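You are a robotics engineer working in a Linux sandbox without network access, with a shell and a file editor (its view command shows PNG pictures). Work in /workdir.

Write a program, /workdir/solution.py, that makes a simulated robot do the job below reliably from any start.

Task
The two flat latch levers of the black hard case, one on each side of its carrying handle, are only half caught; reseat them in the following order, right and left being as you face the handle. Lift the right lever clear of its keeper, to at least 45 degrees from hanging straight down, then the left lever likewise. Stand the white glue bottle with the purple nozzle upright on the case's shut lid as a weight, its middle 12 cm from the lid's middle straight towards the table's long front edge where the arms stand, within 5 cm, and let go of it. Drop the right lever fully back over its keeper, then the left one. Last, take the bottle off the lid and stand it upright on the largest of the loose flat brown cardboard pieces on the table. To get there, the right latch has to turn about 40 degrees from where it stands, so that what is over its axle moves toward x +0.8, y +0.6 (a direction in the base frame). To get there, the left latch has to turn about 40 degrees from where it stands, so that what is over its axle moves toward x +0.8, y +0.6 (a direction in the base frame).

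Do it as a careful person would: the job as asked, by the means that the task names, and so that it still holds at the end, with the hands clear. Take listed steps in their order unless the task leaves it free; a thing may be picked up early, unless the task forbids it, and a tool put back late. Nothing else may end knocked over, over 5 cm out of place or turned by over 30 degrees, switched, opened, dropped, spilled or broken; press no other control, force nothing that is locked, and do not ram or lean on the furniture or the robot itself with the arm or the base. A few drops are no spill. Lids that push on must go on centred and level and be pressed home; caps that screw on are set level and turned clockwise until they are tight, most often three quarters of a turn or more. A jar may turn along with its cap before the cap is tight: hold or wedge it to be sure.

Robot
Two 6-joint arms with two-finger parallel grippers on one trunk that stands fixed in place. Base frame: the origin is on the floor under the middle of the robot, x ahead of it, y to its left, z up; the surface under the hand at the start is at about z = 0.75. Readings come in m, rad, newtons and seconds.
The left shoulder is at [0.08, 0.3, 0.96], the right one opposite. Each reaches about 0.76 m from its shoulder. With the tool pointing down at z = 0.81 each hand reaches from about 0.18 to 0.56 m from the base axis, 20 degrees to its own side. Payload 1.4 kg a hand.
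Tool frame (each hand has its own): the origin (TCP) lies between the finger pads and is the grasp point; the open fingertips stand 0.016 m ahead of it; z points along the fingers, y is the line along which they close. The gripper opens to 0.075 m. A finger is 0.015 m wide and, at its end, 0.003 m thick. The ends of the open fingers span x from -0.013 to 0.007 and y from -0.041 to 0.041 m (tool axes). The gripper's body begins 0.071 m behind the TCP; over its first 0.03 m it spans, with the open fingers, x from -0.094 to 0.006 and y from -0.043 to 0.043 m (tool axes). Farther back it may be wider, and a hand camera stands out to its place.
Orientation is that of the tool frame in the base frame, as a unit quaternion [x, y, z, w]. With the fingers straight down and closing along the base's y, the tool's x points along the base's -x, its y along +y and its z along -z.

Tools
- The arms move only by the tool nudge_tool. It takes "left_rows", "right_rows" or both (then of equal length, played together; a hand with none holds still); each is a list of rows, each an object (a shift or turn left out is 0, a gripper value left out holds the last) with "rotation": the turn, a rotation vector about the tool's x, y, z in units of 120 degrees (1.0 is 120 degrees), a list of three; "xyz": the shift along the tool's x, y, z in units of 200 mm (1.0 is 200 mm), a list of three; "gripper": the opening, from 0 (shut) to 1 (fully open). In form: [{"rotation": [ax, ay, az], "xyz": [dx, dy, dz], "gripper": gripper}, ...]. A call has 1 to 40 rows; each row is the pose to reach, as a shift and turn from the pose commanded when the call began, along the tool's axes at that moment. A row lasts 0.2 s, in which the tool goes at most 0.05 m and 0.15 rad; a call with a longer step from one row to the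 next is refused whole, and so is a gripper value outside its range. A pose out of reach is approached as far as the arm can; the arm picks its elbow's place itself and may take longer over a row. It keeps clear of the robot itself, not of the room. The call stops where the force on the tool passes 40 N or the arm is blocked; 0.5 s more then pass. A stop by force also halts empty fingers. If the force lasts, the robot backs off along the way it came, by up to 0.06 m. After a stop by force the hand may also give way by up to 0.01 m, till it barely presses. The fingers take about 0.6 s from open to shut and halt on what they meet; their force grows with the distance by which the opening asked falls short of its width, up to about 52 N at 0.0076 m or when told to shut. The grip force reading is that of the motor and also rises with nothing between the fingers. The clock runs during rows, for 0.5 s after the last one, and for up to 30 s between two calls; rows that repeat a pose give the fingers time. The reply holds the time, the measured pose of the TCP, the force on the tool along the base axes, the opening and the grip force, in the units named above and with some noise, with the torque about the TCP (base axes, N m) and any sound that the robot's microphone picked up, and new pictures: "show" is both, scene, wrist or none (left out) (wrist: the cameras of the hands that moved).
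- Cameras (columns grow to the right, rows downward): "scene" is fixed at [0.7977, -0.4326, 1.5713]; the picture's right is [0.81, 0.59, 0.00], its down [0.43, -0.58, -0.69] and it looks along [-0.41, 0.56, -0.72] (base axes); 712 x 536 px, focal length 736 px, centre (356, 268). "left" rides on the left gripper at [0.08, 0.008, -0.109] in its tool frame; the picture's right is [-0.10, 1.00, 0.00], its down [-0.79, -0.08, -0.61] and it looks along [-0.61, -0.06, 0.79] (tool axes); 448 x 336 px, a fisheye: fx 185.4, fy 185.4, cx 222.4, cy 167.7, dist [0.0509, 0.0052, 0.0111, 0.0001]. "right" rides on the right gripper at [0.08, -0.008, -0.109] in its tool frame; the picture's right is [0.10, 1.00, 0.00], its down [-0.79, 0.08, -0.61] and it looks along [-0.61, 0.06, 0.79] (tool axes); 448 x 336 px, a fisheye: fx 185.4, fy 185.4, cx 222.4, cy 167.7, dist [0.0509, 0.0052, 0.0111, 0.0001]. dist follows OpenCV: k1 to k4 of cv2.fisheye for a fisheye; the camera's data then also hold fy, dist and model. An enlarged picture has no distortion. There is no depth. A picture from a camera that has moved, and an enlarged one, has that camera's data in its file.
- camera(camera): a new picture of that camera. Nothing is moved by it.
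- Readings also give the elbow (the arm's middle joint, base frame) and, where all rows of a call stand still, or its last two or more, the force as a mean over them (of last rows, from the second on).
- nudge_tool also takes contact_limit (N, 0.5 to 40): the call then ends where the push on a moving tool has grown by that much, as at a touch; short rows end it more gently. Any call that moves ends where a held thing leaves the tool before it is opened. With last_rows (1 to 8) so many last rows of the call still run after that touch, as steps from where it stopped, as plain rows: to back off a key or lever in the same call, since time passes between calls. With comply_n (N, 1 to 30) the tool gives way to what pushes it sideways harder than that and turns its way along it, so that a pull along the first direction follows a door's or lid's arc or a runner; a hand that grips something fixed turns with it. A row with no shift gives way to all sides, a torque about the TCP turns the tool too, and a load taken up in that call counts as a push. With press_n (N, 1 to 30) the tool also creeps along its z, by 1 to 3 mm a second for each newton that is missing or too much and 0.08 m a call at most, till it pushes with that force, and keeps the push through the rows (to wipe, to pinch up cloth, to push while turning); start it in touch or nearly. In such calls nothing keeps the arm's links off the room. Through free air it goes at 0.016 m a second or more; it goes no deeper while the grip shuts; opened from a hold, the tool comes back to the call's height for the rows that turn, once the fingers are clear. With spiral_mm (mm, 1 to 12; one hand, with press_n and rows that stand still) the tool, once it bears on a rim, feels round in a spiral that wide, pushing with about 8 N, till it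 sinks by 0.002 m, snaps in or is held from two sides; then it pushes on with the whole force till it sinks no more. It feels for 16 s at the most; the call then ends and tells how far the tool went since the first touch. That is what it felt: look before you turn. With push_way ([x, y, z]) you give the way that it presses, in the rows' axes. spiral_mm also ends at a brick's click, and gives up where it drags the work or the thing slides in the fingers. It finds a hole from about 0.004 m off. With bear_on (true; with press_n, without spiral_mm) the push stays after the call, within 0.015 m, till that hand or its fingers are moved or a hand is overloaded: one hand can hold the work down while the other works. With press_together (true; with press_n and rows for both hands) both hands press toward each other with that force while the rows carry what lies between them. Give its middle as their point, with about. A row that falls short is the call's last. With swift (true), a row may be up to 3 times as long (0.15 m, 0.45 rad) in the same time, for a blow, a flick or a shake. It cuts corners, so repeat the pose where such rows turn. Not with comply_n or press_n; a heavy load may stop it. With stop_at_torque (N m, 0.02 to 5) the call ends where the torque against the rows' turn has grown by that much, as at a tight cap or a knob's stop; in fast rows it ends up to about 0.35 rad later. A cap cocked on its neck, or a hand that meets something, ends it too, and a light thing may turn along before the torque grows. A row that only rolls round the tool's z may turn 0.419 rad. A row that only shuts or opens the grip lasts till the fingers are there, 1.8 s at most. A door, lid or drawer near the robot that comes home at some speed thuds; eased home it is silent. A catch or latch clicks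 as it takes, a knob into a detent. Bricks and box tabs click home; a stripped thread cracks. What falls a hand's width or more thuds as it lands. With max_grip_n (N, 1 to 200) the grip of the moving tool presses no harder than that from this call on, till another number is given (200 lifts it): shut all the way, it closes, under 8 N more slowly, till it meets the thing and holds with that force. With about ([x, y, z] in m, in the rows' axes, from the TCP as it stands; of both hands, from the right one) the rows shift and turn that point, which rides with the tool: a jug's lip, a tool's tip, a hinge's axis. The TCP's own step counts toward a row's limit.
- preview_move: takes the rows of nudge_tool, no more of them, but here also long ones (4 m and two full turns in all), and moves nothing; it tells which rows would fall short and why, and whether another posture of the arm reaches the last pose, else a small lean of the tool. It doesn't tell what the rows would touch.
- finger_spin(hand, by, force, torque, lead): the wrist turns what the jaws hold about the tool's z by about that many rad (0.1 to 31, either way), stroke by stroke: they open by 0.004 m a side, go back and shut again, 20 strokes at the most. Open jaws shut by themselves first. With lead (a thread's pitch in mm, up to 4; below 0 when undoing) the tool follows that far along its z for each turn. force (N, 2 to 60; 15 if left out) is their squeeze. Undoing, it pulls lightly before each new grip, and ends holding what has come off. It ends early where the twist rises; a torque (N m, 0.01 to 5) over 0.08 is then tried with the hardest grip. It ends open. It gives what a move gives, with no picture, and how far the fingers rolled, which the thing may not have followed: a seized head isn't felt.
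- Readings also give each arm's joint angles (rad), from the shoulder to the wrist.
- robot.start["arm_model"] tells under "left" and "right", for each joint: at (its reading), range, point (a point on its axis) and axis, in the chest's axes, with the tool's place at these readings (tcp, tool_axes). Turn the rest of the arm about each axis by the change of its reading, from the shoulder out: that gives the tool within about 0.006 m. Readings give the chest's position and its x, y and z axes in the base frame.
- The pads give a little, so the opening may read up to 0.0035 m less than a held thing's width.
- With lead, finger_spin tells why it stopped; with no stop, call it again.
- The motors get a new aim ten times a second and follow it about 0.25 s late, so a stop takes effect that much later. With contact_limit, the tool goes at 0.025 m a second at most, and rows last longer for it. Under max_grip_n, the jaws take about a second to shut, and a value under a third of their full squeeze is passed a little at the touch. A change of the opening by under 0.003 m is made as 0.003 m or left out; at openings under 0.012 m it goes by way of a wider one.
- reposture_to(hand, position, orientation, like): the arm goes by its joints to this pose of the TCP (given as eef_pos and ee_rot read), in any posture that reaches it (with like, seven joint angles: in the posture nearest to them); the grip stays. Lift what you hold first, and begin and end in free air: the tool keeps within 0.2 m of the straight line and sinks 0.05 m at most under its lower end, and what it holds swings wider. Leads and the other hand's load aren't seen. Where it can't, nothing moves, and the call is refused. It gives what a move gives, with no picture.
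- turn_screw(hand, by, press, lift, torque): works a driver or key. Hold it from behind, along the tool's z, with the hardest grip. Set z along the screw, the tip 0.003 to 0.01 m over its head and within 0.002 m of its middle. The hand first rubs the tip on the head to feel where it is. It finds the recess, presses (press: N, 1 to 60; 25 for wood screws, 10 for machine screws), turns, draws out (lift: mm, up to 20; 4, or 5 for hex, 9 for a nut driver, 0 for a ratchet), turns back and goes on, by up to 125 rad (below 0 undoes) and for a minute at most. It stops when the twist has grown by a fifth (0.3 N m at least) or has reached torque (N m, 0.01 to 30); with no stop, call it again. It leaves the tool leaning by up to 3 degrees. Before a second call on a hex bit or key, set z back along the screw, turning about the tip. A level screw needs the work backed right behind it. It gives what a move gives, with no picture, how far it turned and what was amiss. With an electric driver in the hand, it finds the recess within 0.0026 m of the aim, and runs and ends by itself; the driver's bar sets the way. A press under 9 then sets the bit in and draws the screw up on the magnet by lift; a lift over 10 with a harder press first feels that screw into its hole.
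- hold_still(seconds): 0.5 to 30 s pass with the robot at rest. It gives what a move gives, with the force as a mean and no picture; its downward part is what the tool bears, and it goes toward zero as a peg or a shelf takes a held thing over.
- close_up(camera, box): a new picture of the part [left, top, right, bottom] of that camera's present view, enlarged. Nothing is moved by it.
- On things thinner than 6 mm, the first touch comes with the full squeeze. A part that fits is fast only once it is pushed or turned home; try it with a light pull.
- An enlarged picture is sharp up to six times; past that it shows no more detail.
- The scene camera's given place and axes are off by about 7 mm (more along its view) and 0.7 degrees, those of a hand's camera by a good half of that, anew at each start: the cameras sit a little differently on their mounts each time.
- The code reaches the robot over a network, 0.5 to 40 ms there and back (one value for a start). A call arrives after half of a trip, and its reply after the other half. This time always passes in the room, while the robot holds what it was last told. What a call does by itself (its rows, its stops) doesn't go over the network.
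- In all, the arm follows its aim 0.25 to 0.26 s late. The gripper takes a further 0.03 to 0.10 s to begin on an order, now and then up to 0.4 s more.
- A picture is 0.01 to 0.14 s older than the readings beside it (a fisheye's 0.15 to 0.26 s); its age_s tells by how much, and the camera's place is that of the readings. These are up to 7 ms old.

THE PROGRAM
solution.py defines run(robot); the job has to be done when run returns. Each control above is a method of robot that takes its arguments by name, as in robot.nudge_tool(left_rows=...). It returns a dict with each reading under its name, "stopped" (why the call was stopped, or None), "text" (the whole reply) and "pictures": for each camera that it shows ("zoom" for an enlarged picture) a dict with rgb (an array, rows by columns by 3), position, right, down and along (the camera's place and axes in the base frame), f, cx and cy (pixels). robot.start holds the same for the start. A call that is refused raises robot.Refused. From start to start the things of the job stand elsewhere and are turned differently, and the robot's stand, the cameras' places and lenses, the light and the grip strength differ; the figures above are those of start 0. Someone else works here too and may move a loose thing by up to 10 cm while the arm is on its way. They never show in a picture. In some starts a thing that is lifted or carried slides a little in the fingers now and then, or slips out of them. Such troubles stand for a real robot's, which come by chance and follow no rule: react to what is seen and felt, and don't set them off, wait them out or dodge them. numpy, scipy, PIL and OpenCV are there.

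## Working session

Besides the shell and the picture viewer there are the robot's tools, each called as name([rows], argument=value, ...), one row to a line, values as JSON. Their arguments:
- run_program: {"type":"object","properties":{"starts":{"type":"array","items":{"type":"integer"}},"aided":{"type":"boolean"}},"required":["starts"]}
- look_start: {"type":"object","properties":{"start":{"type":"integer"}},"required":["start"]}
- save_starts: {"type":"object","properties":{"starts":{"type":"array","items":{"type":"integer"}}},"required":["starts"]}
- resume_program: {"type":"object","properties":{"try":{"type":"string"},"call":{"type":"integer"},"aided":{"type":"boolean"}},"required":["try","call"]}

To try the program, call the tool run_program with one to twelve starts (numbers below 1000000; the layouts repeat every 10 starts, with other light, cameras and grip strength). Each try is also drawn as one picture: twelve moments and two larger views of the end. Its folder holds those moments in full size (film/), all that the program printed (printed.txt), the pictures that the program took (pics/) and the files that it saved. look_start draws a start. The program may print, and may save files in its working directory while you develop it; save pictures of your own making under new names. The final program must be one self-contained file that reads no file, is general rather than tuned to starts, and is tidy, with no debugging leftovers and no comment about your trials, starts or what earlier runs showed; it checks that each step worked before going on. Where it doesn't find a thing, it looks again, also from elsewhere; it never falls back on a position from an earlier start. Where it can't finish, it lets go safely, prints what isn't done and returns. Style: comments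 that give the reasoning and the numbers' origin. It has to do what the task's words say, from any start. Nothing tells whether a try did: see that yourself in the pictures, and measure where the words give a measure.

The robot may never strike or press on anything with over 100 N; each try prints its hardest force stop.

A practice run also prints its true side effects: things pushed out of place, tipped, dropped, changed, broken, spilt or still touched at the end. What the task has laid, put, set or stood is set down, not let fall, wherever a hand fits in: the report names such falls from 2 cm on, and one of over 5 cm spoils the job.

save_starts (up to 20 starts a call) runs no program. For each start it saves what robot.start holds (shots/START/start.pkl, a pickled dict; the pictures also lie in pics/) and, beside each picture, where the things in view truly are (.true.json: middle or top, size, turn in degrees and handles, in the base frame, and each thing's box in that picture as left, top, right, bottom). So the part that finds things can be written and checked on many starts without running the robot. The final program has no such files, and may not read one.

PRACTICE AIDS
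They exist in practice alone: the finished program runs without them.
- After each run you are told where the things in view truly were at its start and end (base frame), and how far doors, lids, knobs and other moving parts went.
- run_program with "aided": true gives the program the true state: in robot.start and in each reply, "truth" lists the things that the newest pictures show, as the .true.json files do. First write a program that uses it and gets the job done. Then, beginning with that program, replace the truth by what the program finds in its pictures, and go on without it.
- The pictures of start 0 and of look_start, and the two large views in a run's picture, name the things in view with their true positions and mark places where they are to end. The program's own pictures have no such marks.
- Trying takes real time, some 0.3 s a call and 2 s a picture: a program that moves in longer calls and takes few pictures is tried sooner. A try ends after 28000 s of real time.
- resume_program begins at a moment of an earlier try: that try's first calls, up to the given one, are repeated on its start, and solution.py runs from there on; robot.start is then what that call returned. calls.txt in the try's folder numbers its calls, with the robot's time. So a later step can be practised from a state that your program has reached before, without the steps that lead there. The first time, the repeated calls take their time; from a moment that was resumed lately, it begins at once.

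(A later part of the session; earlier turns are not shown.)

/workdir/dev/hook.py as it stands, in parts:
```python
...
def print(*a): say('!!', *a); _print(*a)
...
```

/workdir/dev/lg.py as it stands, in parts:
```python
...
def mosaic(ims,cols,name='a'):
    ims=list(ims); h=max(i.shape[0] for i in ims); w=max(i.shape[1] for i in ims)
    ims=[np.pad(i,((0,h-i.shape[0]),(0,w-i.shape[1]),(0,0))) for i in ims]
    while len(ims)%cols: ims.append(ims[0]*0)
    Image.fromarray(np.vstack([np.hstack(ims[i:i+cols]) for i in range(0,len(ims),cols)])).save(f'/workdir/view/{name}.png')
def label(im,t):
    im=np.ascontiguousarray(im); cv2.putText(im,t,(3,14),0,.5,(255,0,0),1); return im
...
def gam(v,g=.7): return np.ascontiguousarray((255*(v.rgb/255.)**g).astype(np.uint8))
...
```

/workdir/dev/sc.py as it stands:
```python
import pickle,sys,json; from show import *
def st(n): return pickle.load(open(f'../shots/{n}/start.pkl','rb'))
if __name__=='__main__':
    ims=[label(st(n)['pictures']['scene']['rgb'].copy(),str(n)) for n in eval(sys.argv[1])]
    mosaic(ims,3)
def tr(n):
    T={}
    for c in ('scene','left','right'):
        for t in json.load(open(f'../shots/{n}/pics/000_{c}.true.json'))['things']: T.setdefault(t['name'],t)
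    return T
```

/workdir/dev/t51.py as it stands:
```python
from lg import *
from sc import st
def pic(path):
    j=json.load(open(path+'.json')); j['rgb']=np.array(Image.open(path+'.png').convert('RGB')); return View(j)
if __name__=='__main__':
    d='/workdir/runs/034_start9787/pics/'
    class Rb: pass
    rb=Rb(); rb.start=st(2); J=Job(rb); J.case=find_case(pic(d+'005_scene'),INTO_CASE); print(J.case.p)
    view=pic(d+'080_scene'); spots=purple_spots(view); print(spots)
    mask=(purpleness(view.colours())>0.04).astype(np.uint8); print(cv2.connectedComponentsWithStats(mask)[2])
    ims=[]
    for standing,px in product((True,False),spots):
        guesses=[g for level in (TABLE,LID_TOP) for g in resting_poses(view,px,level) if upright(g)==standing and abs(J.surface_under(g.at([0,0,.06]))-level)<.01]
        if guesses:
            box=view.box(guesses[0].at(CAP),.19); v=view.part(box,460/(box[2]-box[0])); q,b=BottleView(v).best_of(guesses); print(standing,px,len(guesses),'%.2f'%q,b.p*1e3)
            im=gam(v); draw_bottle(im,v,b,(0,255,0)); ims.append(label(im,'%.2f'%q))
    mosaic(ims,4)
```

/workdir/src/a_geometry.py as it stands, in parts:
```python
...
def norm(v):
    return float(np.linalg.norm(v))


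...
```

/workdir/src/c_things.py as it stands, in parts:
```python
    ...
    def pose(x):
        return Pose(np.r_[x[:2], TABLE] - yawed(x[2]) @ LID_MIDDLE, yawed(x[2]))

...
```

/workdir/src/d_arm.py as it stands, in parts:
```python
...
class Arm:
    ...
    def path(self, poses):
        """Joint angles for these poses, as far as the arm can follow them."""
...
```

run_program(starts=[73920,582641,169372,948103,40584,627295,315836,804417,261958,999079,57313,713826])

```text
start 73920: the program ran to its end; ended at 250 s after 152 calls; force stops 0; side effects: none; picture: runs/037_start73920/film.png
truly, at the start (base frame, m): right latch middle [0.686, -0.058, 0.86], turned to 19.6 degrees (shut 0.0, open 70.0); left latch middle [0.553, 0.132, 0.86], turned to 19.6 degrees (shut 0.0, open 70.0); glue bottle middle [0.47, -0.139, 0.837], turned -101.0 degrees; case lid middle [0.769, 0.142, 0.898], turned to 0.4 degrees (shut 0.0, open 112.0); cardboard sheet middle [0.305, 0.034, 0.751], turned 157.0 degrees; pencil middle [0.48, 0.34, 0.754], turned -70.0 degrees; cardboard offcut middle [0.471, 0.521, 0.751], turned -130.0 degrees; pen pot middle [0.61, 0.46, 0.799], turned -90.0 degrees; cardboard offcut middle [0.391, 0.619, 0.751], turned -65.0 degrees; carrying handle middle [0.627, 0.042, 0.793], turned to 0.0 degrees (shut 0.0, open 90.0); wooden ball middle [0.724, -0.192, 0.778], turned -90.0 degrees; eraser middle [0.515, 0.635, 0.756], turned -105.0 degrees; mug middle [0.63, 0.62, 0.797], turned 40.0 degrees; case computer middle [0.771, 0.143, 0.806], turned -55.0 degrees; wooden ball middle [0.805, -0.407, 0.86], turned 89.0 degrees; craft stick middle [0.495, -0.7, 0.751], turned -78.0 degrees
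truly, at the end (base frame, m): right latch middle [0.693, -0.054, 0.856], turned to 0.0 degrees (shut 0.0, open 70.0); left latch middle [0.559, 0.137, 0.856], turned to -0.0 degrees (shut 0.0, open 70.0); glue bottle middle [0.312, 0.034, 0.84], turned -93.0 degrees; case lid middle [0.769, 0.142, 0.898], turned to 0.2 degrees (shut 0.0, open 112.0); cardboard sheet middle [0.305, 0.034, 0.751], turned 157.0 degrees; cardboard offcut middle [0.391, 0.619, 0.751], turned -65.0 degrees; cardboard offcut middle [0.471, 0.521, 0.751], turned -130.0 degrees; pencil middle [0.48, 0.34, 0.754], turned -70.0 degrees; eraser middle [0.515, 0.635, 0.756], turned -105.0 degrees; craft stick middle [0.495, -0.7, 0.751], turned -78.0 degrees; pen pot middle [0.61, 0.46, 0.799], turned -90.0 degrees; mug middle [0.63, 0.62, 0.797], turned 40.0 degrees
truly, parts that move: right latch turns from 0 (shut) to 70 (open) degrees: 19.6 at the start, -0 to 58.4 on the way, 0 at the end; left latch turns from 0 (shut) to 70 (open) degrees: 19.6 at the start, -0 to 60.3 on the way, -0 at the end; case lid turns from 0 (shut) to 112 (open) degrees: 0.4 at the start, 0.1 to 0.5 on the way, 0.2 at the end; carrying handle turns from 0 (shut) to 90 (open) degrees: 0 at the start, 0 to 0 on the way, -0 at the end
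The job is done.

start 582641: the program ran to its end; ended at 249 s after 153 calls; force stops 0; side effects: none; picture: runs/037_start582641/film.png
truly, at the start (base frame, m): right latch middle [0.736, -0.008, 0.86], turned to 19.6 degrees (shut 0.0, open 70.0); left latch middle [0.603, 0.182, 0.86], turned to 19.6 degrees (shut 0.0, open 70.0); glue bottle middle [0.513, -0.086, 0.837], turned -48.0 degrees; case lid middle [0.819, 0.192, 0.898], turned to 0.4 degrees (shut 0.0, open 112.0); cardboard sheet middle [0.37, 0.197, 0.751], turned -70.0 degrees; pencil middle [0.53, 0.39, 0.754], turned -70.0 degrees; cardboard offcut middle [0.521, 0.571, 0.751], turned -130.0 degrees; pen pot middle [0.66, 0.51, 0.799], turned -90.0 degrees; carrying handle middle [0.677, 0.092, 0.793], turned to 0.0 degrees (shut 0.0, open 90.0); cardboard offcut middle [0.441, 0.669, 0.751], turned -65.0 degrees; craft stick middle [0.545, -0.65, 0.751], turned -78.0 degrees; wooden ball middle [0.774, -0.142, 0.778], turned -90.0 degrees; eraser middle [0.565, 0.685, 0.756], turned -105.0 degrees; case computer middle [0.821, 0.193, 0.806], turned -55.0 degrees
truly, at the end (base frame, m): right latch middle [0.743, -0.004, 0.856], turned to 0.0 degrees (shut 0.0, open 70.0); left latch middle [0.609, 0.187, 0.856], turned to 0.0 degrees (shut 0.0, open 70.0); glue bottle middle [0.371, 0.194, 0.84], turned -63.0 degrees; case lid middle [0.819, 0.192, 0.898], turned to 0.2 degrees (shut 0.0, open 112.0); cardboard sheet middle [0.37, 0.197, 0.751], turned -70.0 degrees; cardboard offcut middle [0.441, 0.669, 0.751], turned -65.0 degrees; cardboard offcut middle [0.521, 0.571, 0.751], turned -130.0 degrees; pencil middle [0.53, 0.39, 0.754], turned -70.0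 degrees; craft stick middle [0.545, -0.65, 0.751], turned -78.0 degrees
truly, parts that move: right latch turns from 0 (shut) to 70 (open) degrees: 19.6 at the start, 0 to 53 on the way, 0 at the end; left latch turns from 0 (shut) to 70 (open) degrees: 19.6 at the start, -0 to 59 on the way, 0 at the end; case lid turns from 0 (shut) to 112 (open) degrees: 0.4 at the start, 0.2 to 0.5 on the way, 0.2 at the end; carrying handle turns from 0 (shut) to 90 (open) degrees: 0 at the start, 0 to 0 on the way, -0 at the end
The job is done.

start 169372: the program ran to its end; ended at 196 s after 127 calls; force stops 0; side effects: none; picture: runs/037_start169372/film.png
truly, at the start (base frame, m): right latch middle [0.686, -0.058, 0.86], turned to 19.6 degrees (shut 0.0, open 70.0); left latch middle [0.553, 0.132, 0.86], turned to 19.6 degrees (shut 0.0, open 70.0); glue bottle middle [0.478, -0.051, 0.837], turned -91.0 degrees; case lid middle [0.769, 0.142, 0.898], turned to 0.4 degrees (shut 0.0, open 112.0); cardboard sheet middle [0.36, 0.166, 0.751], turned -25.0 degrees; pencil middle [0.48, 0.34, 0.754], turned -70.0 degrees; cardboard offcut middle [0.471, 0.521, 0.751], turned -130.0 degrees; pen pot middle [0.61, 0.46, 0.799], turned -90.0 degrees; cardboard offcut middle [0.391, 0.619, 0.751], turned -65.0 degrees; carrying handle middle [0.627, 0.042, 0.793], turned to 0.0 degrees (shut 0.0, open 90.0); wooden ball middle [0.724, -0.192, 0.778], turned -90.0 degrees; eraser middle [0.515, 0.635, 0.756], turned -105.0 degrees; mug middle [0.63, 0.62, 0.797], turned 40.0 degrees; case computer middle [0.771, 0.143, 0.806], turned -55.0 degrees; wooden ball middle [0.805, -0.407, 0.86], turned 89.0 degrees; craft stick middle [0.495, -0.7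, 0.751], turned -78.0 degrees
truly, at the end (base frame, m): right latch middle [0.693, -0.054, 0.856], turned to -0.0 degrees (shut 0.0, open 70.0); left latch middle [0.559, 0.137, 0.856], turned to -0.0 degrees (shut 0.0, open 70.0); glue bottle middle [0.359, 0.167, 0.84], turned -68.0 degrees; case lid middle [0.769, 0.142, 0.898], turned to 0.2 degrees (shut 0.0, open 112.0); cardboard sheet middle [0.36, 0.166, 0.751], turned -25.0 degrees; cardboard offcut middle [0.391, 0.619, 0.751], turned -65.0 degrees; cardboard offcut middle [0.471, 0.521, 0.751], turned -130.0 degrees; pencil middle [0.48, 0.34, 0.754], turned -70.0 degrees; eraser middle [0.515, 0.635, 0.756], turned -105.0 degrees; craft stick middle [0.495, -0.7, 0.751], turned -78.0 degrees; pen pot middle [0.61, 0.46, 0.799], turned -90.0 degrees; mug middle [0.63, 0.62, 0.797], turned 40.0 degrees
truly, parts that move: right latch turns from 0 (shut) to 70 (open) degrees: 19.6 at the start, -0 to 59.5 on the way, -0 at the end; left latch turns from 0 (shut) to 70 (open) degrees: 19.6 at the start, -0 to 67.6 on the way, -0 at the end; case lid turns from 0 (shut) to 112 (open) degrees: 0.4 at the start, 0.1 to 0.5 on the way, 0.2 at the end; carrying handle turns from 0 (shut) to 90 (open) degrees: 0 at the start, 0 to 0 on the way, -0 at the end
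The job is done.

start 948103: the program ran to its end; ended at 198 s after 127 calls; force stops 0; side effects: none; picture: runs/037_start948103/film.png
truly, at the start (base frame, m): right latch middle [0.686, -0.058, 0.86], turned to 19.6 degrees (shut 0.0, open 70.0); left latch middle [0.553, 0.132, 0.86], turned to 19.6 degrees (shut 0.0, open 70.0); glue bottle middle [0.466, -0.081, 0.837], turned 88.0 degrees; case lid middle [0.769, 0.142, 0.898], turned to 0.4 degrees (shut 0.0, open 112.0); cardboard sheet middle [0.407, 0.131, 0.751], turned -1.0 degrees; pencil middle [0.48, 0.34, 0.754], turned -70.0 degrees; cardboard offcut middle [0.471, 0.521, 0.751], turned -130.0 degrees; pen pot middle [0.61, 0.46, 0.799], turned -90.0 degrees; cardboard offcut middle [0.391, 0.619, 0.751], turned -65.0 degrees; carrying handle middle [0.627, 0.042, 0.793], turned to 0.0 degrees (shut 0.0, open 90.0); wooden ball middle [0.724, -0.192, 0.778], turned -90.0 degrees; eraser middle [0.515, 0.635, 0.756], turned -105.0 degrees; mug middle [0.63, 0.62, 0.797], turned 40.0 degrees; case computer middle [0.771, 0.143, 0.806], turned -55.0 degrees; wooden ball middle [0.805, -0.407, 0.86], turned 89.0 degrees; craft stick middle [0.495, -0.7, 0.751], turned -78.0 degrees
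truly, at the end (base frame, m): right latch middle [0.693, -0.054, 0.856], turned to -0.0 degrees (shut 0.0, open 70.0); left latch middle [0.559, 0.137, 0.856], turned to -0.0 degrees (shut 0.0, open 70.0); glue bottle middle [0.413, 0.131, 0.84], turned 119.0 degrees; case lid middle [0.769, 0.142, 0.898], turned to 0.2 degrees (shut 0.0, open 112.0); cardboard sheet middle [0.407, 0.131, 0.751], turned -1.0 degrees; cardboard offcut middle [0.391, 0.619, 0.751], turned -65.0 degrees; cardboard offcut middle [0.471, 0.521, 0.751], turned -130.0 degrees; pencil middle [0.48, 0.34, 0.754], turned -70.0 degrees; eraser middle [0.515, 0.635, 0.756], turned -105.0 degrees; craft stick middle [0.495, -0.7, 0.751], turned -78.0 degrees; pen pot middle [0.61, 0.46, 0.799], turned -90.0 degrees; mug middle [0.63, 0.62, 0.797], turned 40.0 degrees
truly, parts that move: right latch turns from 0 (shut) to 70 (open) degrees: 19.6 at the start, -0 to 55 on the way, -0 at the end; left latch turns from 0 (shut) to 70 (open) degrees: 19.6 at the start, -0 to 54.5 on the way, -0 at the end; case lid turns from 0 (shut) to 112 (open) degrees: 0.4 at the start, 0.1 to 0.5 on the way, 0.2 at the end; carrying handle turns from 0 (shut) to 90 (open) degrees: 0 at the start, 0 to 0 on the way, -0 at the end
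The job is done.

start 40584: the program ran to its end; ended at 204 s after 129 calls; force stops 0; side effects: none; picture: runs/037_start40584/film.png
truly, at the start (base frame, m): right latch middle [0.686, -0.058, 0.86], turned to 19.6 degrees (shut 0.0, open 70.0); left latch middle [0.553, 0.132, 0.86], turned to 19.6 degrees (shut 0.0, open 70.0); glue bottle middle [0.47, -0.12, 0.837], turned -90.0 degrees; case lid middle [0.769, 0.142, 0.898], turned to 0.4 degrees (shut 0.0, open 112.0); cardboard sheet middle [0.377, 0.081, 0.751], turned -127.0 degrees; pencil middle [0.48, 0.34, 0.754], turned -70.0 degrees; cardboard offcut middle [0.471, 0.521, 0.751], turned -130.0 degrees; pen pot middle [0.61, 0.46, 0.799], turned -90.0 degrees; cardboard offcut middle [0.391, 0.619, 0.751], turned -65.0 degrees; carrying handle middle [0.627, 0.042, 0.793], turned to 0.0 degrees (shut 0.0, open 90.0); wooden ball middle [0.724, -0.192, 0.778], turned -90.0 degrees; eraser middle [0.515, 0.635, 0.756], turned -105.0 degrees; mug middle [0.63, 0.62, 0.797], turned 40.0 degrees; case computer middle [0.771, 0.143, 0.806], turned -55.0 degrees; wooden ball middle [0.805, -0.407, 0.86], turned 89.0 degrees; craft stick middle [0.495, -0.7, 0.751], turned -78.0 degrees
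truly, at the end (base frame, m): right latch middle [0.693, -0.054, 0.856], turned to -0.0 degrees (shut 0.0, open 70.0); left latch middle [0.559, 0.137, 0.856], turned to -0.0 degrees (shut 0.0, open 70.0); glue bottle middle [0.394, 0.079, 0.84], turned -58.0 degrees; case lid middle [0.769, 0.142, 0.898], turned to 0.2 degrees (shut 0.0, open 112.0); cardboard sheet middle [0.378, 0.081, 0.751], turned -127.0 degrees; pencil middle [0.48, 0.34, 0.754], turned -70.0 degrees; craft stick middle [0.495, -0.7, 0.751], turned -78.0 degrees; pen pot middle [0.61, 0.46, 0.799], turned -90.0 degrees
truly, parts that move: right latch turns from 0 (shut) to 70 (open) degrees: 19.6 at the start, -0 to 59.8 on the way, -0 at the end; left latch turns from 0 (shut) to 70 (open) degrees: 19.6 at the start, -0 to 62.3 on the way, -0 at the end; case lid turns from 0 (shut) to 112 (open) degrees: 0.4 at the start, 0 to 0.5 on the way, 0.2 at the end; carrying handle turns from 0 (shut) to 90 (open) degrees: 0 at the start, 0 to 0 on the way, -0 at the end
The job is done.

start 627295: the program ran to its end; ended at 200 s after 123 calls; force stops 0; side effects: none; picture: runs/037_start627295/film.png
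truly, at the start (base frame, m): right latch middle [0.686, -0.108, 0.86], turned to 19.6 degrees (shut 0.0, open 70.0); left latch middle [0.553, 0.082, 0.86], turned to 19.6 degrees (shut 0.0, open 70.0); glue bottle middle [0.463, -0.164, 0.837], turned -168.0 degrees; case lid middle [0.769, 0.092, 0.898], turned to 0.4 degrees (shut 0.0, open 112.0); cardboard sheet middle [0.321, -0.047, 0.751], turned -54.0 degrees; pencil middle [0.48, 0.29, 0.754], turned -70.0 degrees; cardboard offcut middle [0.471, 0.471, 0.751], turned -130.0 degrees; pen pot middle [0.61, 0.41, 0.799], turned -90.0 degrees; cardboard offcut middle [0.391, 0.569, 0.751], turned -65.0 degrees; eraser middle [0.515, 0.585, 0.756], turned -105.0 degrees; wooden ball middle [0.724, -0.242, 0.778], turned -90.0 degrees; mug middle [0.63, 0.57, 0.797], turned 40.0 degrees; carrying handle middle [0.627, -0.008, 0.793], turned to 0.0 degrees (shut 0.0, open 90.0); case computer middle [0.771, 0.093, 0.806], turned -55.0 degrees; wooden ball middle [0.805, -0.457, 0.86], turned 89.0 degrees
truly, at the end (base frame, m): right latch middle [0.693, -0.104, 0.856], turned to 0.0 degrees (shut 0.0, open 70.0); left latch middle [0.559, 0.087, 0.856], turned to -0.0 degrees (shut 0.0, open 70.0); glue bottle middle [0.324, -0.051, 0.84], turned 114.0 degrees; case lid middle [0.769, 0.092, 0.898], turned to 0.2 degrees (shut 0.0, open 112.0); cardboard sheet middle [0.321, -0.047, 0.751], turned -54.0 degrees; cardboard offcut middle [0.391, 0.569, 0.751], turned -65.0 degrees; cardboard offcut middle [0.471, 0.471, 0.751], turned -130.0 degrees; eraser middle [0.515, 0.585, 0.756], turned -105.0 degrees; pencil middle [0.48, 0.29, 0.754], turned -70.0 degrees; craft stick middle [0.495, -0.75,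 0.751], turned -78.0 degrees; pen pot middle [0.61, 0.41, 0.799], turned -90.0 degrees; mug middle [0.63, 0.57, 0.797], turned 40.0 degrees
truly, parts that move: right latch turns from 0 (shut) to 70 (open) degrees: 19.6 at the start, -0 to 58.6 on the way, 0 at the end; left latch turns from 0 (shut) to 70 (open) degrees: 19.6 at the start, -0 to 56.1 on the way, -0 at the end; case lid turns from 0 (shut) to 112 (open) degrees: 0.4 at the start, 0 to 0.5 on the way, 0.2 at the end; carrying handle turns from 0 (shut) to 90 (open) degrees: 0 at the start, 0 to 0 on the way, -0 at the end
The job is done.

start 315836: the program ran to its end; ended at 208 s after 131 calls; force stops 0; side effects: none; picture: runs/037_start315836/film.png
truly, at the start (base frame, m): right latch middle [0.686, -0.058, 0.86], turned to 19.6 degrees (shut 0.0, open 70.0); left latch middle [0.553, 0.132, 0.86], turned to 19.6 degrees (shut 0.0, open 70.0); glue bottle middle [0.47, -0.12, 0.837], turned -90.0 degrees; case lid middle [0.769, 0.142, 0.898], turned to 0.4 degrees (shut 0.0, open 112.0); cardboard sheet middle [0.288, 0.067, 0.751], turned -136.0 degrees; pencil middle [0.48, 0.34, 0.754], turned -70.0 degrees; cardboard offcut middle [0.471, 0.521, 0.751], turned -130.0 degrees; pen pot middle [0.61, 0.46, 0.799], turned -90.0 degrees; cardboard offcut middle [0.391, 0.619, 0.751], turned -65.0 degrees; carrying handle middle [0.627, 0.042, 0.793], turned to 0.0 degrees (shut 0.0, open 90.0); wooden ball middle [0.724, -0.192, 0.778], turned -90.0 degrees; eraser middle [0.515, 0.635, 0.756], turned -105.0 degrees; mug middle [0.63, 0.62, 0.797], turned 40.0 degrees; case computer middle [0.771, 0.143, 0.806], turned -55.0 degrees; wooden ball middle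 [0.805, -0.407, 0.86], turned 89.0 degrees; craft stick middle [0.495, -0.7, 0.751], turned -78.0 degrees
truly, at the end (base frame, m): right latch middle [0.693, -0.054, 0.856], turned to -0.0 degrees (shut 0.0, open 70.0); left latch middle [0.559, 0.137, 0.856], turned to -0.0 degrees (shut 0.0, open 70.0); glue bottle middle [0.287, 0.062, 0.84], turned -90.0 degrees; case lid middle [0.769, 0.142, 0.898], turned to 0.2 degrees (shut 0.0, open 112.0); cardboard sheet middle [0.288, 0.067, 0.751], turned -136.0 degrees; cardboard offcut middle [0.391, 0.619, 0.751], turned -65.0 degrees; cardboard offcut middle [0.471, 0.521, 0.751], turned -130.0 degrees; pencil middle [0.48, 0.34, 0.754], turned -70.0 degrees; eraser middle [0.515, 0.635, 0.756], turned -105.0 degrees; craft stick middle [0.495, -0.7, 0.751], turned -78.0 degrees; pen pot middle [0.61, 0.46, 0.799], turned -90.0 degrees
truly, parts that move: right latch turns from 0 (shut) to 70 (open) degrees: 19.6 at the start, -0 to 60.5 on the way, -0 at the end; left latch turns from 0 (shut) to 70 (open) degrees: 19.6 at the start, -0 to 55.6 on the way, -0 at the end; case lid turns from 0 (shut) to 112 (open) degrees: 0.4 at the start, 0.1 to 0.5 on the way, 0.2 at the end; carrying handle turns from 0 (shut) to 90 (open) degrees: 0 at the start, 0 to 0 on the way, -0 at the end
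The job is done.

start 804417: the program ran to its end; ended at 210 s after 131 calls; force stops 0; side effects: none; picture: runs/037_start804417/film.png
truly, at the start (base frame, m): right latch middle [0.686, -0.058, 0.86], turned to 19.6 degrees (shut 0.0, open 70.0); left latch middle [0.553, 0.132, 0.86], turned to 19.6 degrees (shut 0.0, open 70.0); glue bottle middle [0.463, -0.125, 0.837], turned -83.0 degrees; case lid middle [0.769, 0.142, 0.898], turned to 0.4 degrees (shut 0.0, open 112.0); cardboard sheet middle [0.336, 0.129, 0.751], turned 157.0 degrees; pencil middle [0.48, 0.34, 0.754], turned -70.0 degrees; cardboard offcut middle [0.471, 0.521, 0.751], turned -130.0 degrees; pen pot middle [0.61, 0.46, 0.799], turned -90.0 degrees; cardboard offcut middle [0.391, 0.619, 0.751], turned -65.0 degrees; wooden ball middle [0.724, -0.192, 0.778], turned -90.0 degrees; carrying handle middle [0.627, 0.042, 0.793], turned to 0.0 degrees (shut 0.0, open 90.0); eraser middle [0.515, 0.635, 0.756], turned -105.0 degrees; mug middle [0.63, 0.62, 0.797], turned 40.0 degrees; case computer middle [0.771, 0.143, 0.806], turned -55.0 degrees; wooden ball middle [0.805, -0.407, 0.86], turned 89.0 degrees; craft stick middle [0.495, -0.7, 0.751], turned -78.0 degrees
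truly, at the end (base frame, m): right latch middle [0.693, -0.054, 0.856], turned to -0.0 degrees (shut 0.0, open 70.0); left latch middle [0.559, 0.137, 0.856], turned to -0.0 degrees (shut 0.0, open 70.0); glue bottle middle [0.336, 0.131, 0.84], turned -77.0 degrees; case lid middle [0.769, 0.142, 0.898], turned to 0.2 degrees (shut 0.0, open 112.0); cardboard sheet middle [0.336, 0.129, 0.751], turned 157.0 degrees; cardboard offcut middle [0.391, 0.619, 0.751], turned -65.0 degrees; cardboard offcut middle [0.471, 0.521, 0.751], turned -130.0 degrees; pencil middle [0.48, 0.34, 0.754], turned -70.0 degrees; eraser middle [0.515, 0.635, 0.756], turned -105.0 degrees; craft stick middle [0.495, -0.7, 0.751], turned -78.0 degrees; pen pot middle [0.61, 0.46, 0.799], turned -90.0 degrees; mug middle [0.63, 0.62, 0.797], turned 40.0 degrees
truly, parts that move: right latch turns from 0 (shut) to 70 (open) degrees: 19.6 at the start, -0 to 54.4 on the way, -0 at the end; left latch turns from 0 (shut) to 70 (open) degrees: 19.6 at the start, -0 to 57.9 on the way, -0 at the end; case lid turns from 0 (shut) to 112 (open) degrees: 0.4 at the start, 0 to 0.5 on the way, 0.2 at the end; carrying handle turns from 0 (shut) to 90 (open) degrees: 0 at the start, 0 to 0 on the way, -0 at the end
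The job is done.

start 261958: the program ran to its end; ended at 245 s after 157 calls; force stops 0; side effects: none; picture: runs/037_start261958/film.png
truly, at the start (base frame, m): right latch middle [0.686, -0.108, 0.86], turned to 19.6 degrees (shut 0.0, open 70.0); left latch middle [0.553, 0.082, 0.86], turned to 19.6 degrees (shut 0.0, open 70.0); glue bottle middle [0.472, -0.147, 0.837], turned 87.0 degrees; case lid middle [0.769, 0.092, 0.898], turned to 0.4 degrees (shut 0.0, open 112.0); cardboard sheet middle [0.304, 0.049, 0.751], turned -38.0 degrees; pencil middle [0.48, 0.29, 0.754], turned -70.0 degrees; cardboard offcut middle [0.471, 0.471, 0.751], turned -130.0 degrees; pen pot middle [0.61, 0.41, 0.799], turned -90.0 degrees; cardboard offcut middle [0.391, 0.569, 0.751], turned -65.0 degrees; eraser middle [0.515, 0.585, 0.756], turned -105.0 degrees; wooden ball middle [0.724, -0.242, 0.778], turned -90.0 degrees; mug middle [0.63, 0.57, 0.797], turned 40.0 degrees; carrying handle middle [0.627, -0.008, 0.793], turned to 0.0 degrees (shut 0.0, open 90.0); wooden ball middle [0.805, -0.457, 0.86], turned 89.0 degrees; case computer middle [0.771, 0.093, 0.806], turned -55.0 degrees
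truly, at the end (base frame, m): right latch middle [0.693, -0.104, 0.856], turned to 0.0 degrees (shut 0.0, open 70.0); left latch middle [0.559, 0.087, 0.856], turned to 0.0 degrees (shut 0.0, open 70.0); glue bottle middle [0.305, 0.052, 0.84], turned 98.0 degrees; case lid middle [0.769, 0.092, 0.898], turned to 0.2 degrees (shut 0.0, open 112.0); cardboard sheet middle [0.304, 0.049, 0.751], turned -38.0 degrees; cardboard offcut middle [0.391, 0.569, 0.751], turned -65.0 degrees; cardboard offcut middle [0.471, 0.471, 0.751], turned -130.0 degrees; eraser middle [0.515, 0.585, 0.756], turned -105.0 degrees; pencil middle [0.48, 0.29, 0.754], turned -70.0 degrees; pen pot middle [0.61, 0.41, 0.799], turned -90.0 degrees; craft stick middle [0.495, -0.75, 0.751], turned -78.0 degrees; mug middle [0.63, 0.57, 0.797], turned 40.0 degrees
truly, parts that move: right latch turns from 0 (shut) to 70 (open) degrees: 19.6 at the start, -0 to 58.7 on the way, 0 at the end; left latch turns from 0 (shut) to 70 (open) degrees: 19.6 at the start, -0 to 56.4 on the way, 0 at the end; case lid turns from 0 (shut) to 112 (open) degrees: 0.4 at the start, 0.2 to 0.5 on the way, 0.2 at the end; carrying handle turns from 0 (shut) to 90 (open) degrees: 0 at the start, 0 to 0 on the way, -0 at the end
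Setback in 'stand the bottle on the cardboard': stopped in row 5 (left hand): the held thing left the tool
The job is done.

start 999079: the program ran to its end; ended at 195 s after 124 calls; force stops 0; side effects: none; picture: runs/037_start999079/film.png
truly, at the start (base frame, m): right latch middle [0.686, -0.108, 0.86], turned to 19.6 degrees (shut 0.0, open 70.0); left latch middle [0.553, 0.082, 0.86], turned to 19.6 degrees (shut 0.0, open 70.0); glue bottle middle [0.463, -0.113, 0.837], turned 84.0 degrees; case lid middle [0.769, 0.092, 0.898], turned to 0.4 degrees (shut 0.0, open 112.0); cardboard sheet middle [0.4, 0.072, 0.751], turned -56.0 degrees; pencil middle [0.48, 0.29, 0.754], turned -70.0 degrees; cardboard offcut middle [0.471, 0.471, 0.751], turned -130.0 degrees; pen pot middle [0.61, 0.41, 0.799], turned -90.0 degrees; cardboard offcut middle [0.391, 0.569, 0.751], turned -65.0 degrees; eraser middle [0.515, 0.585, 0.756], turned -105.0 degrees; wooden ball middle [0.724, -0.242, 0.778], turned -90.0 degrees; mug middle [0.63, 0.57, 0.797], turned 40.0 degrees; carrying handle middle [0.627, -0.008, 0.793], turned to 0.0 degrees (shut 0.0, open 90.0); case computer middle [0.771, 0.093, 0.806], turned -55.0 degrees; wooden ball middle [0.805, -0.457, 0.86], turned 89.0 degrees
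truly, at the end (base frame, m): right latch middle [0.693, -0.104, 0.856], turned to -0.0 degrees (shut 0.0, open 70.0); left latch middle [0.559, 0.087, 0.856], turned to -0.0 degrees (shut 0.0, open 70.0); glue bottle middle [0.407, 0.073, 0.84], turned 117.0 degrees; case lid middle [0.769, 0.092, 0.898], turned to 0.2 degrees (shut 0.0, open 112.0); cardboard sheet middle [0.4, 0.072, 0.751], turned -56.0 degrees; cardboard offcut middle [0.391, 0.569, 0.751], turned -65.0 degrees; cardboard offcut middle [0.471, 0.471, 0.751], turned -130.0 degrees; eraser middle [0.515, 0.585, 0.756], turned -105.0 degrees; pencil middle [0.48, 0.29, 0.754], turned -70.0 degrees; pen pot middle [0.61, 0.41, 0.799], turned -90.0 degrees; craft stick middle [0.495, -0.75, 0.751], turned -78.0 degrees; mug middle [0.63, 0.57, 0.797], turned 40.0 degrees
truly, parts that move: right latch turns from 0 (shut) to 70 (open) degrees: 19.6 at the start, -0 to 55.7 on the way, -0 at the end; left latch turns from 0 (shut) to 70 (open) degrees: 19.6 at the start, -0 to 55.9 on the way, -0 at the end; case lid turns from 0 (shut) to 112 (open) degrees: 0.4 at the start, 0.1 to 0.5 on the way, 0.2 at the end; carrying handle turns from 0 (shut) to 90 (open) degrees: 0 at the start, 0 to 0 on the way, -0 at the end
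The job is done.

start 57313: the program ran to its end; ended at 203 s after 129 calls; force stops 0; side effects: none; picture: runs/037_start57313/film.png
truly, at the start (base frame, m): right latch middle [0.686, -0.058, 0.86], turned to 19.6 degrees (shut 0.0, open 70.0); left latch middle [0.553, 0.132, 0.86], turned to 19.6 degrees (shut 0.0, open 70.0); glue bottle middle [0.466, -0.081, 0.837], turned 88.0 degrees; case lid middle [0.769, 0.142, 0.898], turned to 0.4 degrees (shut 0.0, open 112.0); cardboard sheet middle [0.407, 0.131, 0.751], turned -1.0 degrees; pencil middle [0.48, 0.34, 0.754], turned -70.0 degrees; cardboard offcut middle [0.471, 0.521, 0.751], turned -130.0 degrees; pen pot middle [0.61, 0.46, 0.799], turned -90.0 degrees; cardboard offcut middle [0.391, 0.619, 0.751], turned -65.0 degrees; carrying handle middle [0.627, 0.042, 0.793], turned to 0.0 degrees (shut 0.0, open 90.0); wooden ball middle [0.724, -0.192, 0.778], turned -90.0 degrees; eraser middle [0.515, 0.635, 0.756], turned -105.0 degrees; mug middle [0.63, 0.62, 0.797], turned 40.0 degrees; case computer middle [0.771, 0.143, 0.806], turned -55.0 degrees; wooden ball middle [0.805, -0.407, 0.86], turned 89.0 degrees; craft stick middle [0.495, -0.7, 0.751], turned -78.0 degrees
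truly, at the end (base frame, m): right latch middle [0.693, -0.054, 0.856], turned to -0.0 degrees (shut 0.0, open 70.0); left latch middle [0.559, 0.137, 0.856], turned to -0.0 degrees (shut 0.0, open 70.0); glue bottle middle [0.412, 0.134, 0.84], turned 119.0 degrees; case lid middle [0.769, 0.142, 0.898], turned to 0.2 degrees (shut 0.0, open 112.0); cardboard sheet middle [0.407, 0.131, 0.751], turned -1.0 degrees; cardboard offcut middle [0.391, 0.619, 0.751], turned -65.0 degrees; cardboard offcut middle [0.471, 0.521, 0.751], turned -130.0 degrees; pencil middle [0.48, 0.34, 0.754], turned -70.0 degrees; eraser middle [0.515, 0.635, 0.756], turned -105.0 degrees; craft stick middle [0.495, -0.7, 0.751], turned -78.0 degrees; pen pot middle [0.61, 0.46, 0.799], turned -90.0 degrees; mug middle [0.63, 0.62, 0.797], turned 40.0 degrees
truly, parts that move: right latch turns from 0 (shut) to 70 (open) degrees: 19.6 at the start, -0 to 62.7 on the way, -0 at the end; left latch turns from 0 (shut) to 70 (open) degrees: 19.6 at the start, 0 to 59.6 on the way, -0 at the end; case lid turns from 0 (shut) to 112 (open) degrees: 0.4 at the start, 0.1 to 0.5 on the way, 0.2 at the end; carrying handle turns from 0 (shut) to 90 (open) degrees: 0 at the start, 0 to 0 on the way, -0 at the end
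The job is done.

start 713826: the program ran to its end; ended at 204 s after 126 calls; force stops 0; side effects: none; picture: runs/037_start713826/film.png
truly, at the start (base frame, m): right latch middle [0.686, -0.058, 0.86], turned to 19.6 degrees (shut 0.0, open 70.0); left latch middle [0.553, 0.132, 0.86], turned to 19.6 degrees (shut 0.0, open 70.0); glue bottle middle [0.47, -0.12, 0.837], turned -90.0 degrees; case lid middle [0.769, 0.142, 0.898], turned to 0.4 degrees (shut 0.0, open 112.0); cardboard sheet middle [0.288, 0.067, 0.751], turned -136.0 degrees; pencil middle [0.48, 0.34, 0.754], turned -70.0 degrees; cardboard offcut middle [0.471, 0.521, 0.751], turned -130.0 degrees; pen pot middle [0.61, 0.46, 0.799], turned -90.0 degrees; cardboard offcut middle [0.391, 0.619, 0.751], turned -65.0 degrees; carrying handle middle [0.627, 0.042, 0.793], turned to 0.0 degrees (shut 0.0, open 90.0); wooden ball middle [0.724, -0.192, 0.778], turned -90.0 degrees; eraser middle [0.515, 0.635, 0.756], turned -105.0 degrees; mug middle [0.63, 0.62, 0.797], turned 40.0 degrees; case computer middle [0.771, 0.143, 0.806], turned -55.0 degrees; wooden ball middle [0.805, -0.407, 0.86], turned 89.0 degrees; craft stick middle [0.495, -0.7, 0.751], turned -78.0 degrees
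truly, at the end (base frame, m): right latch middle [0.693, -0.054, 0.856], turned to -0.0 degrees (shut 0.0, open 70.0); left latch middle [0.559, 0.137, 0.856], turned to -0.0 degrees (shut 0.0, open 70.0); glue bottle middle [0.293, 0.057, 0.84], turned -92.0 degrees; case lid middle [0.769, 0.142, 0.898], turned to 0.2 degrees (shut 0.0, open 112.0); cardboard sheet middle [0.288, 0.067, 0.751], turned -136.0 degrees; cardboard offcut middle [0.391, 0.619, 0.751], turned -65.0 degrees; cardboard offcut middle [0.471, 0.521, 0.751], turned -130.0 degrees; pencil middle [0.48, 0.34, 0.754], turned -70.0 degrees; craft stick middle [0.495, -0.7, 0.751], turned -78.0 degrees; pen pot middle [0.61, 0.46, 0.799], turned -90.0 degrees
truly, parts that move: right latch turns from 0 (shut) to 70 (open) degrees: 19.6 at the start, -0 to 57 on the way, -0 at the end; left latch turns from 0 (shut) to 70 (open) degrees: 19.6 at the start, -0 to 61.7 on the way, -0 at the end; case lid turns from 0 (shut) to 112 (open) degrees: 0.4 at the start, 0 to 0.5 on the way, 0.2 at the end; carrying handle turns from 0 (shut) to 90 (open) degrees: 0 at the start, 0 to 0 on the way, -0 at the end
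The job is done.
```

View /workdir/runs/037_start261958/film.png

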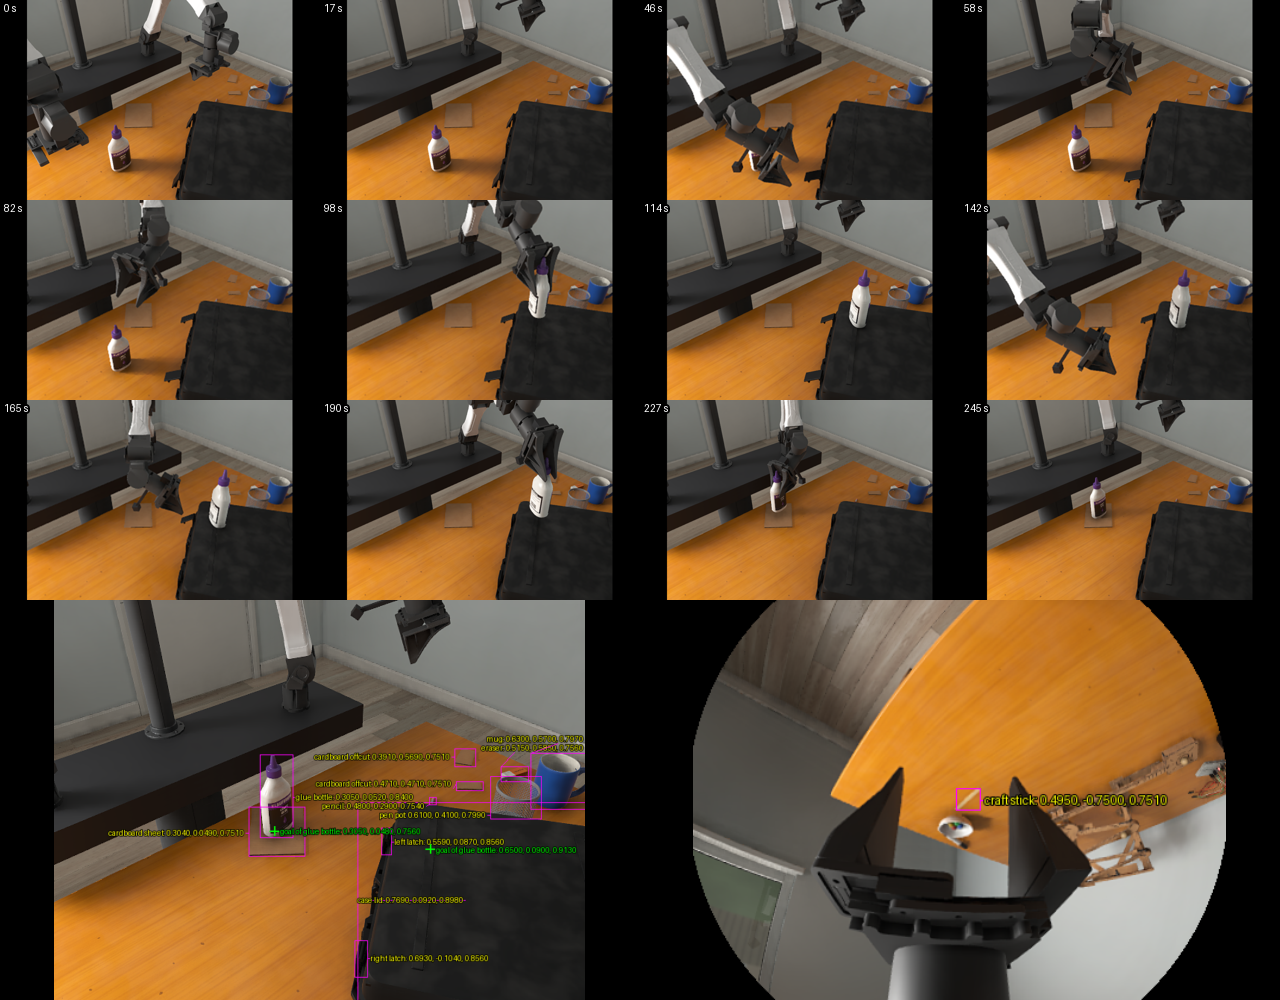

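```bash
cd /workdir/dev; python3 lidcheck.py 037 | sed 's/camera.*|//'; cat > t54.py <<'EOF'
from t51 import *
import os
ims=[]
for d in sorted(glob.glob('/workdir/runs/03[567]_start*')):
    names=sorted(os.path.basename(f)[:-4] for f in glob.glob(d+'/pics/*.png'))
    cam=pic(d+'/pics/000_scene').pose.p
    num=[int(n[:3]) for n in names]
    for k,n in enumerate(names):
        if not n.endswith('zoom') or num[k]<20: continue
        if not (names[k-1].endswith('scene') and num[k-1]==num[k]-1): continue
        # a close-up of the held bottle is followed by at least five moves without a picture
        if k+1<len(names) and num[k+1]-num[k]<6: continue
        v=pic(d+'/pics/'+n)
        if norm(v.pose.p-cam)>.01: continue
        im=cv2.resize(gam(v),(130,130),interpolation=cv2.INTER_AREA); ims.append(label(im,d.split('start')[1]))
print(len(ims)); mosaic(ims,11)
EOF
python3 t54.py
```

```text
169372  lid miss mm [-1.  1.] 5 norm 1
261958  lid miss mm [-1.  1.] 6 norm 2
315836  lid miss mm [1. 1.] 4 norm 2
40584  lid miss mm [-6. -2.] 5 norm 6
57313  lid miss mm [-2. -6.] 4 norm 6
582641  lid miss mm [ 4. -1.] 5 norm 4
627295  lid miss mm [ 1. -5.] 4 norm 5
713826  lid miss mm [0. 3.] 4 norm 3
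73920  lid miss mm [ 1. -1.] 4 norm 2
804417  lid miss mm [ 5. -7.] 5 norm 8
948103  lid miss mm [ -2. -18.] 5 norm 18
999079  lid miss mm [ 3. -2.] 5 norm 4
111
```

View /workdir/view/a.png

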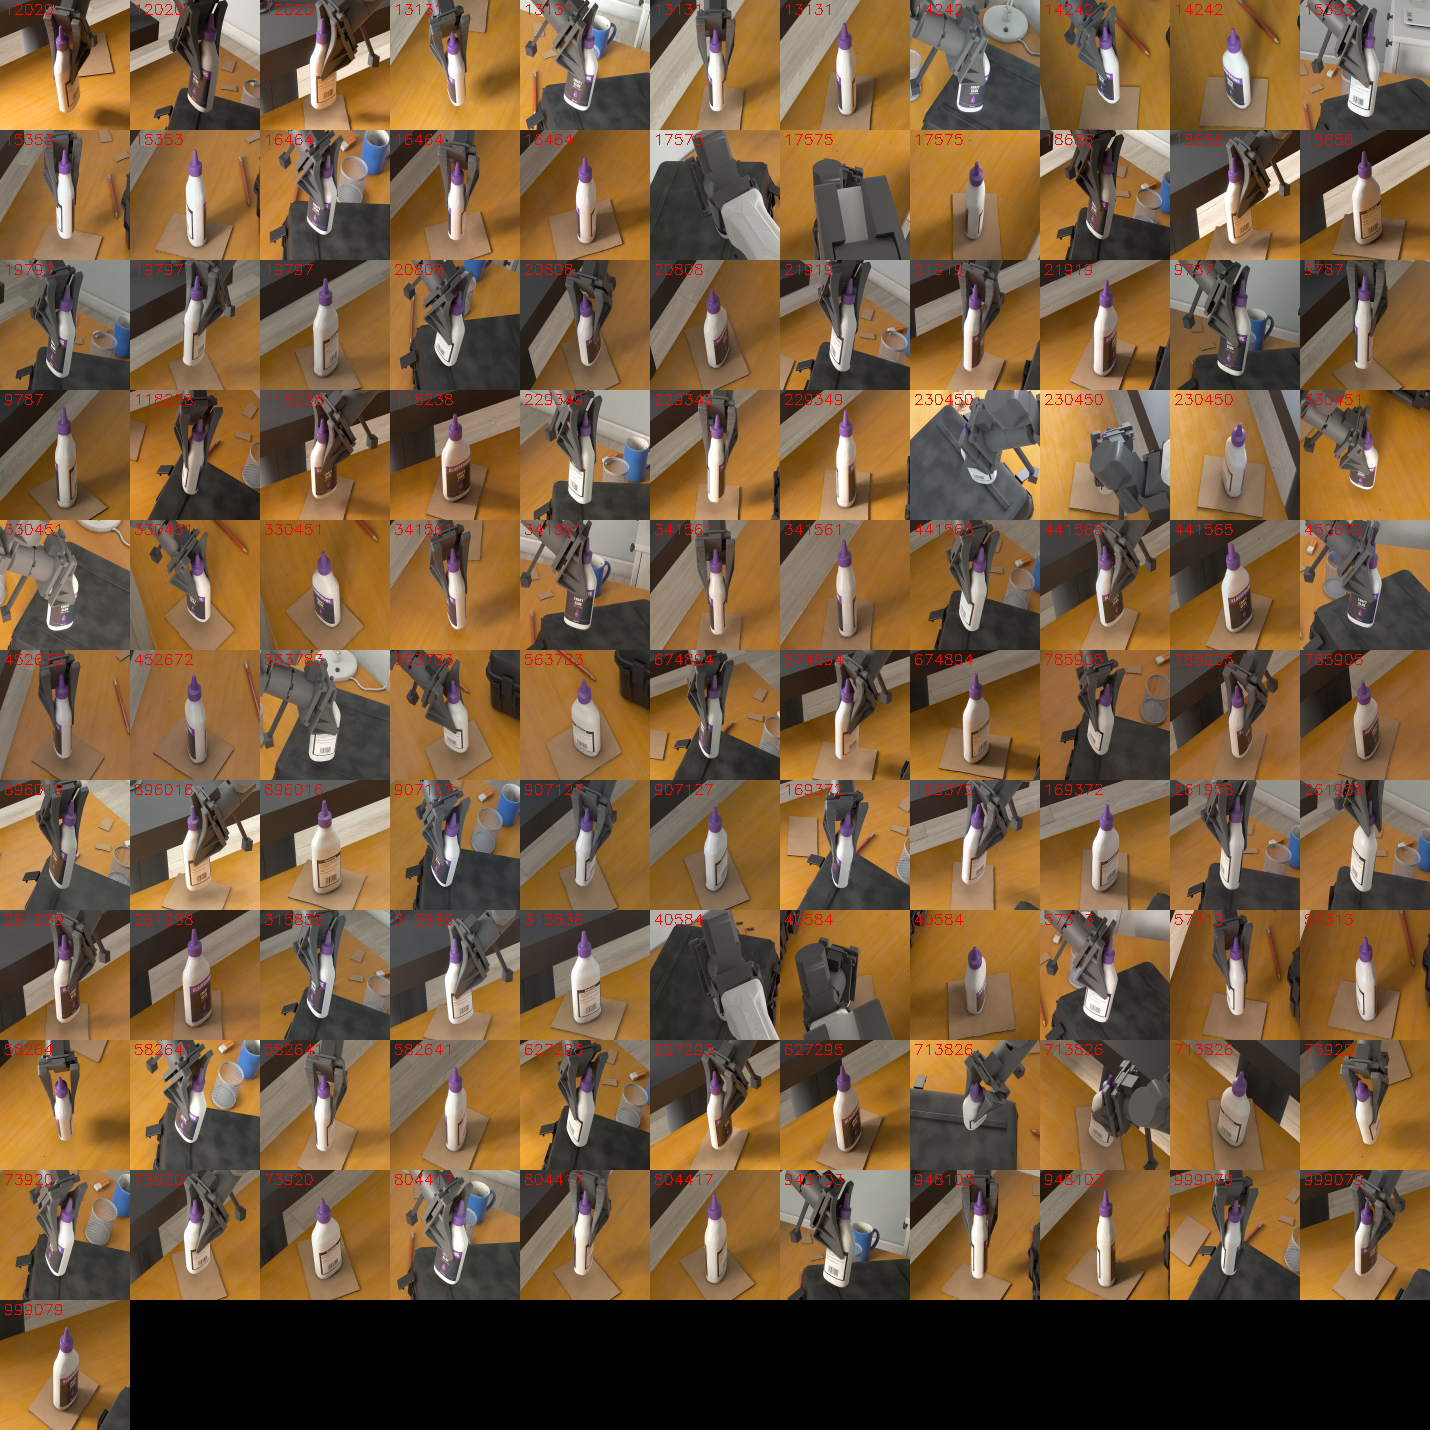

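```bash
cd /workdir; md5sum solution.py runs/03[567]*/solution.py | awk '{print $1}' | sort | uniq -c; python3 -m pyflakes solution.py; wc -l solution.py; grep -nE "open\(|truth|pickle|\.load\(|imread|import |print\(" solution.py; grep -niE "#.*\b(trial|start [0-9]|earlier|run[s]? |tried|debug|todo)" solution.py; cat runs/03[567]*/printed.txt | sort | uniq -c
```

```text
     36 3400fe44d9da467083b4d3b326e5b4fb
1779 solution.py
11:from contextlib import suppress
12:from itertools import product
14:import cv2
15:import numpy as np
16:from scipy.spatial.transform import Rotation
959:        print(f"The {self.side} camera's place could not be checked; the given one is used.")
1770:                    print(f"Setback in '{name}': {why}")
1773:                print("Not done: " + "; ".join(name for name, _ in steps[number:]))
1775:        print("The job is done.")
1012:# Further heights, and ways nearer the shoulder, that are tried in turn to keep that room.
1117:        # can score as much, so those are tried last.
      1 Setback in 'stand the bottle on the cardboard': stopped in row 5 (left hand): the held thing left the tool
      1 Setback in 'stand the bottle on the lid': stopped in row 7 (left hand): the held thing left the tool
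     35 The job is done.
python3.13: No module named pyflakes
```

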